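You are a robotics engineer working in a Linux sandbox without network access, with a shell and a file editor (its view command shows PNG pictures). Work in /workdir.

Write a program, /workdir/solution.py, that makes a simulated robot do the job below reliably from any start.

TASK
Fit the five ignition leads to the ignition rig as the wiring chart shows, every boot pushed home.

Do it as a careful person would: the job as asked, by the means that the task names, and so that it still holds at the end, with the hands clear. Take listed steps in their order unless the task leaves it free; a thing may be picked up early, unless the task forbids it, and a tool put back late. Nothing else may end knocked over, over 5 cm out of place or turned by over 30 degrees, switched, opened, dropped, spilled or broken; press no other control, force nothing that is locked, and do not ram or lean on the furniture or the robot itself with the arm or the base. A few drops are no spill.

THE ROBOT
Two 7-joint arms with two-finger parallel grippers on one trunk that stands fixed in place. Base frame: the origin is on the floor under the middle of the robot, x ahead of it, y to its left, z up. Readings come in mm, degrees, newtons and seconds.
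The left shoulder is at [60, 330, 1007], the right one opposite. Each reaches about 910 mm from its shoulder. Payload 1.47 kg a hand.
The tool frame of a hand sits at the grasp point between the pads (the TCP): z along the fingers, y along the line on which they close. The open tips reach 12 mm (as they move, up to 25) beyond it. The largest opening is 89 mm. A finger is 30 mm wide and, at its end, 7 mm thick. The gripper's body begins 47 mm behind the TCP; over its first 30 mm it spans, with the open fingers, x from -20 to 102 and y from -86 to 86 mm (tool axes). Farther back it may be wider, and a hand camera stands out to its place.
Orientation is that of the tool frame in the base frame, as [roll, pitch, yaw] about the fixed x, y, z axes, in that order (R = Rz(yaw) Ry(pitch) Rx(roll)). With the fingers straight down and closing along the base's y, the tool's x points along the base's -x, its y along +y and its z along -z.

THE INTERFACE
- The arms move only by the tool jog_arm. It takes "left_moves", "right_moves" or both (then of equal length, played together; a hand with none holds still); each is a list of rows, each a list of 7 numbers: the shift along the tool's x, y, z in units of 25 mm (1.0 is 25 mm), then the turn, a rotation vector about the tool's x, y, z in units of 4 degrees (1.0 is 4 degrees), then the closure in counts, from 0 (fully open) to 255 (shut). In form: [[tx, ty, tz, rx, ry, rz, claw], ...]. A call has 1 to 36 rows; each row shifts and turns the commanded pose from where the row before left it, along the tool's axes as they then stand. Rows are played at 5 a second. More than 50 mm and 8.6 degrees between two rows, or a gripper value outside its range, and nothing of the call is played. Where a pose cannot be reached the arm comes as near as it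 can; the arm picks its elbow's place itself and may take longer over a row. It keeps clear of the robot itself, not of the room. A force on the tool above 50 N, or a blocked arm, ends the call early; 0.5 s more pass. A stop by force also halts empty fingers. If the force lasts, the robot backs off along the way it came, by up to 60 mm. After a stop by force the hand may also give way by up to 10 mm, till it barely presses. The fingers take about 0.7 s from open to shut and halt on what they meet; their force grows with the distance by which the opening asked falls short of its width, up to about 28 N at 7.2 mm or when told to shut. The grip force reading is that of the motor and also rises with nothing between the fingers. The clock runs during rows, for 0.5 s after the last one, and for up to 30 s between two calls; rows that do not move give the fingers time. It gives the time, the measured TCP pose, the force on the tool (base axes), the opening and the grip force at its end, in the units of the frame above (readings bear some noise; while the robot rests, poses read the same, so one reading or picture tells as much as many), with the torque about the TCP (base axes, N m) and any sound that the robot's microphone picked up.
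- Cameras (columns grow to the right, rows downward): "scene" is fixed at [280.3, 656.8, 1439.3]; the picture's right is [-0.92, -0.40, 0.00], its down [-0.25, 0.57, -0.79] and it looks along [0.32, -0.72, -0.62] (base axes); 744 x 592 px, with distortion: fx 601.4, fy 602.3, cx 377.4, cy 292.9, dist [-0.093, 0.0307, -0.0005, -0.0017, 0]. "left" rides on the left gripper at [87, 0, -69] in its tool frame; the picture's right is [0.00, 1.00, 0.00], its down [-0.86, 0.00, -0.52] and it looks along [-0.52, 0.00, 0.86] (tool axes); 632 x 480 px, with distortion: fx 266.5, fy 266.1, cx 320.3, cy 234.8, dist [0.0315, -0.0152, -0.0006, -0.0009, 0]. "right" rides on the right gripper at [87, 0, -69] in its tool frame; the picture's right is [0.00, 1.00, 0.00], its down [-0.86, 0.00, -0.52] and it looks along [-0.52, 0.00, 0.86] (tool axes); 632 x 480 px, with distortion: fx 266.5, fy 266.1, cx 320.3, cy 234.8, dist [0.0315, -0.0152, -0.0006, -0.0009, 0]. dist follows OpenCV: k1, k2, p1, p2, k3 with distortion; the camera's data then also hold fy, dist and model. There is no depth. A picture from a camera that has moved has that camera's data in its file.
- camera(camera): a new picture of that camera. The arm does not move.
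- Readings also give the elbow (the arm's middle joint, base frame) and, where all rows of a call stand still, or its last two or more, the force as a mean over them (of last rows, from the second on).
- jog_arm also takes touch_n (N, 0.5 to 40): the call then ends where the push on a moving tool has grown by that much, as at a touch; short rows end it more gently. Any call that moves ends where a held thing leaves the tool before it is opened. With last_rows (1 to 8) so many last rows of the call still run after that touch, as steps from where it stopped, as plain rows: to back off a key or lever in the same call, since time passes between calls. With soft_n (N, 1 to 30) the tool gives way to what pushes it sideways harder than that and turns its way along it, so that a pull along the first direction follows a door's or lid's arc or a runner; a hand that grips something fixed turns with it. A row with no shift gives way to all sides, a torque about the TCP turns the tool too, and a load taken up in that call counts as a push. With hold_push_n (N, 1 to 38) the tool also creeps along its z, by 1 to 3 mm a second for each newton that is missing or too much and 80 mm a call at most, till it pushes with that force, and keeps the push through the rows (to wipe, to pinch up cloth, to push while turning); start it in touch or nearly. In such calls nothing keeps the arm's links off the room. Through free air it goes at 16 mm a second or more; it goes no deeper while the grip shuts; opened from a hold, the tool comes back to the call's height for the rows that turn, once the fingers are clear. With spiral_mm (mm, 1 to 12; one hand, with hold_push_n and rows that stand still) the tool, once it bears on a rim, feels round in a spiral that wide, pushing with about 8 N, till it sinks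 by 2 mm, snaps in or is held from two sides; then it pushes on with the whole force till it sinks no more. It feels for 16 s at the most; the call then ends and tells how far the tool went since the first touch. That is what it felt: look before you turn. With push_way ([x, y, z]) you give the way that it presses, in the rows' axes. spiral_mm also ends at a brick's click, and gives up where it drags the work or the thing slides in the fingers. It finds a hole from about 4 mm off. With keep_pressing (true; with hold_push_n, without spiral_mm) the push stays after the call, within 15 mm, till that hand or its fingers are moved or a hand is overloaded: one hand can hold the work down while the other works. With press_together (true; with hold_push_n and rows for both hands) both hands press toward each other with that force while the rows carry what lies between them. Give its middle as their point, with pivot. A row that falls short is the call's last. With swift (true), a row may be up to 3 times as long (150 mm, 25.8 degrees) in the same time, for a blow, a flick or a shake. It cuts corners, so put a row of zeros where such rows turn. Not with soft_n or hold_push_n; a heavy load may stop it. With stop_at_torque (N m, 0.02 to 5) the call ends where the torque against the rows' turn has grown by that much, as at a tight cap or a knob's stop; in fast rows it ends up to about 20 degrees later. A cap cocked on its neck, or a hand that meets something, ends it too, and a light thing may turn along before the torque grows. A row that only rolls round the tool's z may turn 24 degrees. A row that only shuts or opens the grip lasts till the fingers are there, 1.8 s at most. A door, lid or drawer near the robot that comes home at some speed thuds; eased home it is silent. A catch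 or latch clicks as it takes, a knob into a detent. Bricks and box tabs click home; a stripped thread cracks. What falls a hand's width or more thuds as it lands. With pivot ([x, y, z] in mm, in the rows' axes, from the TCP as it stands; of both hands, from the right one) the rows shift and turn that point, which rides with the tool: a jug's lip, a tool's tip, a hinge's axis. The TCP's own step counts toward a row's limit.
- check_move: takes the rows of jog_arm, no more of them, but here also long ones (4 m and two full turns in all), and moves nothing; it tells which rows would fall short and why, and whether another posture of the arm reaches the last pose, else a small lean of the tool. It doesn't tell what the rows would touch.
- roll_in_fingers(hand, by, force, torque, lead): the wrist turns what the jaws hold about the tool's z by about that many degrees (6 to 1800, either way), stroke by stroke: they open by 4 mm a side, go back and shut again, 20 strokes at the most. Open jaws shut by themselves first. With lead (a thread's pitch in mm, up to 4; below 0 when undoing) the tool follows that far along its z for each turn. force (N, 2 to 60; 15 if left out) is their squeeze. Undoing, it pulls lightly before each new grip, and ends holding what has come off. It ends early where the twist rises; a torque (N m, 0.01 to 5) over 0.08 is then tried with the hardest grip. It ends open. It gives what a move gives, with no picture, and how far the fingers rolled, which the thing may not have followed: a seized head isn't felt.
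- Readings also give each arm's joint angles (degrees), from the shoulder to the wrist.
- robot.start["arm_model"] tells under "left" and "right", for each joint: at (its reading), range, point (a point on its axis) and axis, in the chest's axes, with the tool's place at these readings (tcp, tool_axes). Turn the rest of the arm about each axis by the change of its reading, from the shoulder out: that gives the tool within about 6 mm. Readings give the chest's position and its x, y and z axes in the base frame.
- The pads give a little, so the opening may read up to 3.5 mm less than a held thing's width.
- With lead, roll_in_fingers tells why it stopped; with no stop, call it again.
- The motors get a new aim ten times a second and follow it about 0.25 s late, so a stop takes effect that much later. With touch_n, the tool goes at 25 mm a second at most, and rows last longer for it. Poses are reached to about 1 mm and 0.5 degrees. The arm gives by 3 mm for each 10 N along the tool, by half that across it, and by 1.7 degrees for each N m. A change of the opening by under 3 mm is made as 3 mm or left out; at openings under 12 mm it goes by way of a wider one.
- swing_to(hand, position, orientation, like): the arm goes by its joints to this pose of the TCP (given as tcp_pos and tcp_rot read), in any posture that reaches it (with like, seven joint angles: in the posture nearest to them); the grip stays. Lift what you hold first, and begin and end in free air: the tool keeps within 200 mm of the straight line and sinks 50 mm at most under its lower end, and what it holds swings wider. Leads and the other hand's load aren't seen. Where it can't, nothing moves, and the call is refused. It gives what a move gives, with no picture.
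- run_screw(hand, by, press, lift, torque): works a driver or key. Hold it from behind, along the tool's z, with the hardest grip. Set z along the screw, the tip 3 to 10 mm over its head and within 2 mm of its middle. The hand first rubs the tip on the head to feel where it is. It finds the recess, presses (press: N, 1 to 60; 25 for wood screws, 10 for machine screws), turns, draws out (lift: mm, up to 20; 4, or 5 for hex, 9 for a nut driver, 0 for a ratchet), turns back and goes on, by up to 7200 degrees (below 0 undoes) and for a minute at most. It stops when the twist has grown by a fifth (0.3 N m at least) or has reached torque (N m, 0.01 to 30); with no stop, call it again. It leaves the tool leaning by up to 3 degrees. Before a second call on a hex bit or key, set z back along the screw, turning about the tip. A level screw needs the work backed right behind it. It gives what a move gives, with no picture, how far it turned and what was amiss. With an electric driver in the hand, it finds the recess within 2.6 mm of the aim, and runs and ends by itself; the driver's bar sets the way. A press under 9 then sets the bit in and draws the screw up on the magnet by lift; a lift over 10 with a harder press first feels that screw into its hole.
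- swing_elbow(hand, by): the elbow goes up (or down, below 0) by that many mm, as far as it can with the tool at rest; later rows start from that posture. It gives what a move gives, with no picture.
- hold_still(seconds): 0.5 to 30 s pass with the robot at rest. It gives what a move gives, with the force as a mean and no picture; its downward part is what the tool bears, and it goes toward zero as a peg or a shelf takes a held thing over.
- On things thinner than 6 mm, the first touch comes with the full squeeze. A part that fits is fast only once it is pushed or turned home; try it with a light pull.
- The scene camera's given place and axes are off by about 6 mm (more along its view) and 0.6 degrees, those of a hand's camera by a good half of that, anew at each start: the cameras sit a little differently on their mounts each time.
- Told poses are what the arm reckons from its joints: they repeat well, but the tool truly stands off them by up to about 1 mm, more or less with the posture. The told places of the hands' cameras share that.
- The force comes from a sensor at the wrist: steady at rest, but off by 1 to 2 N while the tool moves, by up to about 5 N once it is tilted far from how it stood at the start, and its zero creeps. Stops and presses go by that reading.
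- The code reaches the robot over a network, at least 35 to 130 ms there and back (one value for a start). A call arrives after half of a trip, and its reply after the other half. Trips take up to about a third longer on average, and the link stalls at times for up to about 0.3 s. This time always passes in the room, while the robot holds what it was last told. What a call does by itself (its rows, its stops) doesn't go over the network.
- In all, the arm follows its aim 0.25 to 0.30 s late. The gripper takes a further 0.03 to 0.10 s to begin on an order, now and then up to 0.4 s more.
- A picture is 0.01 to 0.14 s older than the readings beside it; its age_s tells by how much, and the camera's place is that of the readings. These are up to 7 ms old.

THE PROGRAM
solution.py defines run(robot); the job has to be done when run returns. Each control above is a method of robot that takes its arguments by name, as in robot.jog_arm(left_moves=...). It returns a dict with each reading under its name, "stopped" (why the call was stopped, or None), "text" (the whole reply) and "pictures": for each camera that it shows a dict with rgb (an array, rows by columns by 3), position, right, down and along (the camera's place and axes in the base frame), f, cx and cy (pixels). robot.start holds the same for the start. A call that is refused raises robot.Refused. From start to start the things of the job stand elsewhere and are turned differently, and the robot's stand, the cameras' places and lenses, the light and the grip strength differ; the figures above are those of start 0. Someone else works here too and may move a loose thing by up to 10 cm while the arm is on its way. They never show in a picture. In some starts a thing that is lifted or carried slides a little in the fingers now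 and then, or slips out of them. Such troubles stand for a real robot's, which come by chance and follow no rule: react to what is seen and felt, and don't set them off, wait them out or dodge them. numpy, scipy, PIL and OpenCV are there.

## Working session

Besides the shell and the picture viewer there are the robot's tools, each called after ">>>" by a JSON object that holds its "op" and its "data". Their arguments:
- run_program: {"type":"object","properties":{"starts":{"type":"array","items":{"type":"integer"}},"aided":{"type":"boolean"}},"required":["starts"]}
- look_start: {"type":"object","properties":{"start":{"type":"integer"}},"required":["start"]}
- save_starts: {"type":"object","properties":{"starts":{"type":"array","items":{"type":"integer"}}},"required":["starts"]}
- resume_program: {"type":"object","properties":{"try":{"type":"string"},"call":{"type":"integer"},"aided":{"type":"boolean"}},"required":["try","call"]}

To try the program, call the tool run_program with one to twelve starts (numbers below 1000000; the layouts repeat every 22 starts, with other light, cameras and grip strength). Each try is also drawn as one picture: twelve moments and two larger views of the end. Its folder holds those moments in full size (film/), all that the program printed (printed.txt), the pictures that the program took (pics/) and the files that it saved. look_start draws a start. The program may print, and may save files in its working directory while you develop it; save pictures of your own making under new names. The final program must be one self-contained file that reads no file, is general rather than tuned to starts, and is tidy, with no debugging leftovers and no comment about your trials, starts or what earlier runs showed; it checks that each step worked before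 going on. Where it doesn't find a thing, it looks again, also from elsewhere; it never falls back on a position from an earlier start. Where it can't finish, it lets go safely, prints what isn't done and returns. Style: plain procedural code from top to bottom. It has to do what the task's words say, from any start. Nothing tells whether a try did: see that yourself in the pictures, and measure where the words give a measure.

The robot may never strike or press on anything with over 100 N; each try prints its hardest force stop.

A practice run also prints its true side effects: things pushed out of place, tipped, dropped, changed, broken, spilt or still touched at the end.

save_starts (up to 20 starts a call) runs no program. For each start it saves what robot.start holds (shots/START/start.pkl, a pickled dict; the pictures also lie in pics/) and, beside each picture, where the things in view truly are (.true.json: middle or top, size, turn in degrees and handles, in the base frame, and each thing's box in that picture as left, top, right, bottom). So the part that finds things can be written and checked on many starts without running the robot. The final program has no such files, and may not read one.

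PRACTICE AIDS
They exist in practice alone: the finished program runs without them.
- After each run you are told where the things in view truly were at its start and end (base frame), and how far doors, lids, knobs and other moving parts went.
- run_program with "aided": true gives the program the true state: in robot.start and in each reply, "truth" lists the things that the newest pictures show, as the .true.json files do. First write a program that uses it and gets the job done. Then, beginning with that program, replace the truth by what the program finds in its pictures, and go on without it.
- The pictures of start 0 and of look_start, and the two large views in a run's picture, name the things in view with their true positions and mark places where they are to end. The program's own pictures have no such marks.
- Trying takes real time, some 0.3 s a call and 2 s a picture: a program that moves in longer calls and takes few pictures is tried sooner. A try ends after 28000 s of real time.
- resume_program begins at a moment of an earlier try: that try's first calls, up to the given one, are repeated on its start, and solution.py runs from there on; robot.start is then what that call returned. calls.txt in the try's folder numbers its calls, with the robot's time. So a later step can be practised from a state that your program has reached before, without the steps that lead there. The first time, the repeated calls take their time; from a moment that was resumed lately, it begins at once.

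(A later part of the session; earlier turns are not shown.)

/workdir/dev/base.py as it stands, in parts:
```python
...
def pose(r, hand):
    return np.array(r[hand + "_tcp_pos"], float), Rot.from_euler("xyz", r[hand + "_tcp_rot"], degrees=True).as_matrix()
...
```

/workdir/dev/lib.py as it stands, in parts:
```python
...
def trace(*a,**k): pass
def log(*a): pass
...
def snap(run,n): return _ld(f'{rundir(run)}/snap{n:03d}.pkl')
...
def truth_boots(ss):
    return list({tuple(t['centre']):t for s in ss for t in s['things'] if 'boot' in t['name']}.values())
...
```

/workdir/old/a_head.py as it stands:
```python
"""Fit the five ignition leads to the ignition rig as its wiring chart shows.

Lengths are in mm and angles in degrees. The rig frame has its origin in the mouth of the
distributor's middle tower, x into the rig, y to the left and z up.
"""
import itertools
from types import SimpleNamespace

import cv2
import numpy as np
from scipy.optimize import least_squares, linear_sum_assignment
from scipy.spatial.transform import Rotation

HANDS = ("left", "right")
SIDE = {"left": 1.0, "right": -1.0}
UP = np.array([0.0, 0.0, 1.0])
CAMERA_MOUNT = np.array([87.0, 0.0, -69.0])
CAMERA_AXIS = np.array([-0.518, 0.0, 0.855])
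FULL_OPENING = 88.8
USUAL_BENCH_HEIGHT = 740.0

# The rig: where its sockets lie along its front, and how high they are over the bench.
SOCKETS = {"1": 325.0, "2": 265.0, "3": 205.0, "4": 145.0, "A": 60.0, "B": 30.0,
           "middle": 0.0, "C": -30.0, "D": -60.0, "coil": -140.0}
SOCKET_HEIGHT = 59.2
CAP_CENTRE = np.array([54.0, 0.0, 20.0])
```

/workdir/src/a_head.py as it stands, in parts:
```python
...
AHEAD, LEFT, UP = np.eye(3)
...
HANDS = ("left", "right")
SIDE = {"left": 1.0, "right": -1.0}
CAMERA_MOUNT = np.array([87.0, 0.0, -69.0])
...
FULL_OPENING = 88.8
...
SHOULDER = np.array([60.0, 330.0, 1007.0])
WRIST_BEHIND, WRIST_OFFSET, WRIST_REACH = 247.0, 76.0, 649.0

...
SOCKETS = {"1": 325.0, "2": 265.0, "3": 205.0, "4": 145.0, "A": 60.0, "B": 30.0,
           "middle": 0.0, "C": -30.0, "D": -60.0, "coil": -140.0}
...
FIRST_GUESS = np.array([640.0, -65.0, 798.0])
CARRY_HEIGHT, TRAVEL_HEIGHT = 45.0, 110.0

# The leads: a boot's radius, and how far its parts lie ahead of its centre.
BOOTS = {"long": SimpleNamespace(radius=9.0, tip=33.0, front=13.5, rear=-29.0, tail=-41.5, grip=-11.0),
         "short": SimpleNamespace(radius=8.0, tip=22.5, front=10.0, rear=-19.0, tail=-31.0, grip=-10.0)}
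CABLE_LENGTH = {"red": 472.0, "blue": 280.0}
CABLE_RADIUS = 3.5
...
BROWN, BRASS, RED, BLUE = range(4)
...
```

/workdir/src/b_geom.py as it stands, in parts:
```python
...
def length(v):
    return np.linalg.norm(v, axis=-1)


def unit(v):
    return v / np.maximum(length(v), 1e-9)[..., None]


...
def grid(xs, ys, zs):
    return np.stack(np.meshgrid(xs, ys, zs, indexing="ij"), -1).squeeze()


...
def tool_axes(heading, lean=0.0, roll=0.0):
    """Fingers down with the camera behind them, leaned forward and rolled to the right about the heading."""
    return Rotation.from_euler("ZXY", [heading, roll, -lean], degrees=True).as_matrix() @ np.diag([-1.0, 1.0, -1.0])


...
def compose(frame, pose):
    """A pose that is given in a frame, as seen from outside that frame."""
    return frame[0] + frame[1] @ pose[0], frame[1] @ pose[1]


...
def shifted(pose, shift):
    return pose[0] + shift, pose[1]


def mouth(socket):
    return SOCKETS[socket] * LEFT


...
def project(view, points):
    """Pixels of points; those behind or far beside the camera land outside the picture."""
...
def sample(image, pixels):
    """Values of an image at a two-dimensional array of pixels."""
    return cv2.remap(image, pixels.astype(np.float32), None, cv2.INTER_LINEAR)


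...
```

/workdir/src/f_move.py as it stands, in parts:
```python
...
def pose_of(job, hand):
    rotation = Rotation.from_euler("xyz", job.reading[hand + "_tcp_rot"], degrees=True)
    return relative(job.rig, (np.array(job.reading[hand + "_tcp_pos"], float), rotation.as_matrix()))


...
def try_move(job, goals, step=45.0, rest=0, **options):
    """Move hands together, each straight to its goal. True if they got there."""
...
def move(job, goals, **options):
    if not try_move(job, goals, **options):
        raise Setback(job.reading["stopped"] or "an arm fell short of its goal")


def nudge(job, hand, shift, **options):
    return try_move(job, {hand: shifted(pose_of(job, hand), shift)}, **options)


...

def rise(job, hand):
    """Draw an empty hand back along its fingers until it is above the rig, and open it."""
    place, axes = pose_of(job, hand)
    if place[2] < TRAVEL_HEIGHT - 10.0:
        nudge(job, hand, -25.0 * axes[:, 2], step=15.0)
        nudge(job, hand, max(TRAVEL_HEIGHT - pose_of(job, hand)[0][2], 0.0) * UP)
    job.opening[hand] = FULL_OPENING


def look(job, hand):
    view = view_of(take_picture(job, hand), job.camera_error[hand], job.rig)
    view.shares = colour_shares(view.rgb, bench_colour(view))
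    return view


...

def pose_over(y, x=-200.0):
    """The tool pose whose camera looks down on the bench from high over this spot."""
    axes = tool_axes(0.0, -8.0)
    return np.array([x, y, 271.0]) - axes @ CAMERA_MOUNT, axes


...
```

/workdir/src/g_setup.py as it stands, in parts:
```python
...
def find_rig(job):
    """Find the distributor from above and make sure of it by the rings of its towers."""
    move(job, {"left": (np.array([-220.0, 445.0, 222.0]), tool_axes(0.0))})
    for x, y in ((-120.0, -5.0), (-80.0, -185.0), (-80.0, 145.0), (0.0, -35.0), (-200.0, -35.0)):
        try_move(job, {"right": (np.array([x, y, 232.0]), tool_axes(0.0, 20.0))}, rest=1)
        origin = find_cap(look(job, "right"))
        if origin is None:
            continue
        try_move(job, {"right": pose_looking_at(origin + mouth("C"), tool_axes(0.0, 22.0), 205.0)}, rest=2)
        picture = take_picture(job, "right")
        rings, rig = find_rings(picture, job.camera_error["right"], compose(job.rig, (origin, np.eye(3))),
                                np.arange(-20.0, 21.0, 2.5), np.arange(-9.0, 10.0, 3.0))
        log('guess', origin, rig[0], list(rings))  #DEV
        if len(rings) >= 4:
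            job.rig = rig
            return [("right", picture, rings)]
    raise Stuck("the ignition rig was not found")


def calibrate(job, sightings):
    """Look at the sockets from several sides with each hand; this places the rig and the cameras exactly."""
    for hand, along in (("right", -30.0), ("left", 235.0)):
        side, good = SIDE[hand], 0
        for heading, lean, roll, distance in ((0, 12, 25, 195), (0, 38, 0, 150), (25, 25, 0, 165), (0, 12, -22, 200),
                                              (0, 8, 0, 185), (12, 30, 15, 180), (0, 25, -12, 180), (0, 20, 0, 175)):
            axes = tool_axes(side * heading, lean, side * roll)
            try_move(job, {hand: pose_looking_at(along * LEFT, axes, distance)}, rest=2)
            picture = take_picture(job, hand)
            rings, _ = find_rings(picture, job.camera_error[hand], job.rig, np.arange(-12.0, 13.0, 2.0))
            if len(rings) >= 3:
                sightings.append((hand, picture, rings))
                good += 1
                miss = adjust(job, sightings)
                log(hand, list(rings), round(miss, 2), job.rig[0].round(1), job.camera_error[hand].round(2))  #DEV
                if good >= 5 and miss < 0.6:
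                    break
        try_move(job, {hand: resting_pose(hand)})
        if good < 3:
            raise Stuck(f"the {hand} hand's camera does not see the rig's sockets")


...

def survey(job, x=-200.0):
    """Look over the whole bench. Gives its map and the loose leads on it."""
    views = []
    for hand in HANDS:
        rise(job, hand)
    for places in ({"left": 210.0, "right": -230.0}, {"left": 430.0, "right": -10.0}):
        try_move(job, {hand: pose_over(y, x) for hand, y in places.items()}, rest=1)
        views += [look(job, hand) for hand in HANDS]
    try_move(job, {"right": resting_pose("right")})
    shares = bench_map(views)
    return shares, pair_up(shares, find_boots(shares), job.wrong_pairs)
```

View /workdir/v/m1.png

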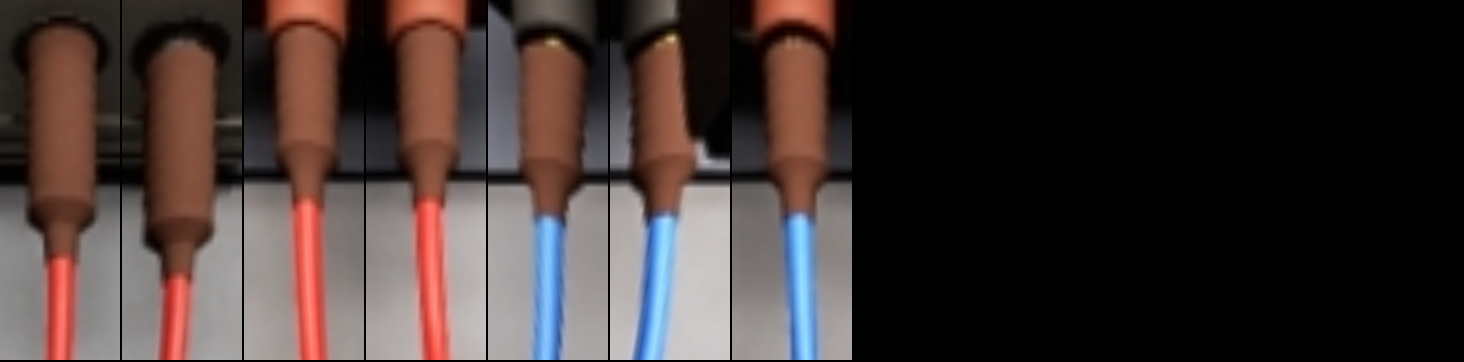

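```bash
cd /workdir && python - <<'EOF'
p='/workdir/src/a_head.py'
s=open(p).read()
s=s.replace("""WRIST_BEHIND,""","""EASY_JOINTS = [0.0, 15.0, 0.0, 100.0, 0.0, 80.0, -165.0]
WRIST_BEHIND,""")
s=s.replace("CARRY_HEIGHT, TRAVEL_HEIGHT = 45.0, 110.0\n","CARRY_HEIGHT = 45.0\n")
s=s.replace("""CABLE_LENGTH = {"red": 472.0, "blue": 280.0}""","""CABLE_LENGTH = {"red": 470.0, "blue": 279.0}""")
open(p,'w').write(s)

p='/workdir/src/f_move.py'
s=open(p).read()
a=s.index("def rise"); b=s.index("def look")
s=s[:a]+'''def swing(job, hand, pose):
    """Bring an empty hand that is in free air to a pose, with its arm's joints far from their ends."""
    place, axes = compose(job.rig, pose)
    try:
        job.reading = job.robot.swing_to(hand=hand, position=place.tolist(), like=EASY_JOINTS,
                                         orientation=Rotation.from_matrix(axes).as_euler("xyz", degrees=True).tolist())
        trace(job, [hand], {})  #DEV
    except job.robot.Refused as refusal:  #DEV
        log('REFUSED', refusal); try_move(job, {hand: pose})  #DEV
    except job.robot.Refused:
        try_move(job, {hand: pose})


def withdraw(job, hand):
    """Draw an empty hand back along its fingers, lift it over the rig and take it to its resting pose."""
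    if pose_of(job, hand)[0][2] < 50.0:
        nudge(job, hand, -28.0 * pose_of(job, hand)[1][:, 2], step=15.0)
    if pose_of(job, hand)[0][2] < 45.0:
        nudge(job, hand, (60.0 - pose_of(job, hand)[0][2]) * UP, step=25.0)
    job.opening[hand] = FULL_OPENING
    arrived = try_move(job, {hand: resting_pose(hand)})
    joints = job.reading[hand + "_joint angles"]
    if not arrived or abs(joints[2]) > 45.0 or joints[6] > 0.0:
        swing(job, hand, resting_pose(hand))


'''+s[b:]
a=s.index("def pose_over")
s=s[:a]+'''def pose_over(hand, x, y):
    """The tool pose whose camera looks down on the bench from high over this spot."""
    axes = tool_axes(8.0 * SIDE[hand], -8.0)
    return np.array([x, y, 271.0]) - axes @ CAMERA_MOUNT, axes


def resting_pose(hand):
    return pose_over(hand, -200.0, 100.0 + 330.0 * SIDE[hand])
'''
open(p,'w').write(s)

p='/workdir/src/g_setup.py'
s=open(p).read()
s=s.replace('''    move(job, {"left": (np.array([-220.0, 445.0, 222.0]), tool_axes(0.0))})
''','''    for hand in HANDS:
        swing(job, hand, shifted(resting_pose(hand), 40.0 * UP))
''')
s=s.replace("        try_move(job, {hand: resting_pose(hand)})\n        if good","        withdraw(job, hand)\n        if good")
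a=s.index("def survey")
s=s[:a]+'''def survey(job):
    """Pictures of the whole bench, taken with both hands."""
    views = []
    for hand in HANDS:
        withdraw(job, hand)
    for hand in HANDS:
        for y in (110.0, 330.0):
            try_move(job, {hand: pose_over(hand, -200.0, 100.0 + y * SIDE[hand])}, rest=1)
            views.append(look(job, hand))
    return views
'''
open(p,'w').write(s)

p='/workdir/src/c_rig.py'
s=open(p).read()
s+='''

def kind_for(socket):
    return "long" if socket.isdigit() else "short"


def standing_out(views, socket):
    """How far the boot in a socket stands out beyond home, judged by where its cable begins; None if there is none."""
    size, view = BOOTS[kind_for(socket)], min(views, key=lambda view: length(view.place - mouth(socket)))
    body = mouth(socket) + grid(np.arange(-28.0, -15.0), np.arange(-6.0, 7.0), [4.0])
    if sample(view.shares, project(view, body))[..., BROWN].mean() < 0.2:
        return None
    outs = np.arange(-8.0, 20.0, 0.25)
    top = mouth(socket) + CABLE_RADIUS * unit((view.place - mouth(socket)) * [0.0, 1.0, 1.0])
    line = top + grid(size.tail - size.front - outs, [-1.5, 0.0, 1.5], [0.0])
    colours = sample(view.rgb, project(view, line)).mean(1)
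    change = length(colours - colours[:12].mean(0))
    return outs[np.argmax(change > 0.5 * change.max())]
'''
open(p,'w').write(s)
EOF
cat > dev/t22.py <<'EOF'
from lib import *
run=sys.argv[1]; a,b=map(int,sys.argv[2].split('-'))
ss=[snap(run,i) for i in range(a,b+1)]; T=truth_boots(ss); ims=[]
for so in SOCKETS:
    size=BOOTS[kind_for(so)]
    t=min(T,key=lambda t:length(t['c']-mouth(so)))
    print(so,'true %.1f'%(-size.front-t['c'][0]) if so in ss[0]['seated'] else '-',standing_out([s['view'] for s in ss],so),end=' | ')
print()
EOF
cd dev; python t22.py 013_start56 62-65; python t22.py 013_start56 46-49;  python t22.py 013_start53 30-33
```

```text
1 - None | 2 - None | 3 true -1.1 0.0 | 4 true 4.1 4.25 | A - None | B true -0.2 -0.25 | middle true 2.9 3.0 | C true -0.1 -0.25 | D - None | coil true 3.2 3.5 | 
1 - None | 2 - None | 3 - None | 4 true 4.1 3.75 | A - None | B - None | middle true 2.9 3.0 | C true -0.1 -0.75 | D - None | coil true 3.2 3.75 | 
1 - None | 2 - None | 3 - None | 4 - None | A - None | B - None | middle true -1.0 -3.0 | C - None | D - None | coil true 2.8 1.0 | 
```

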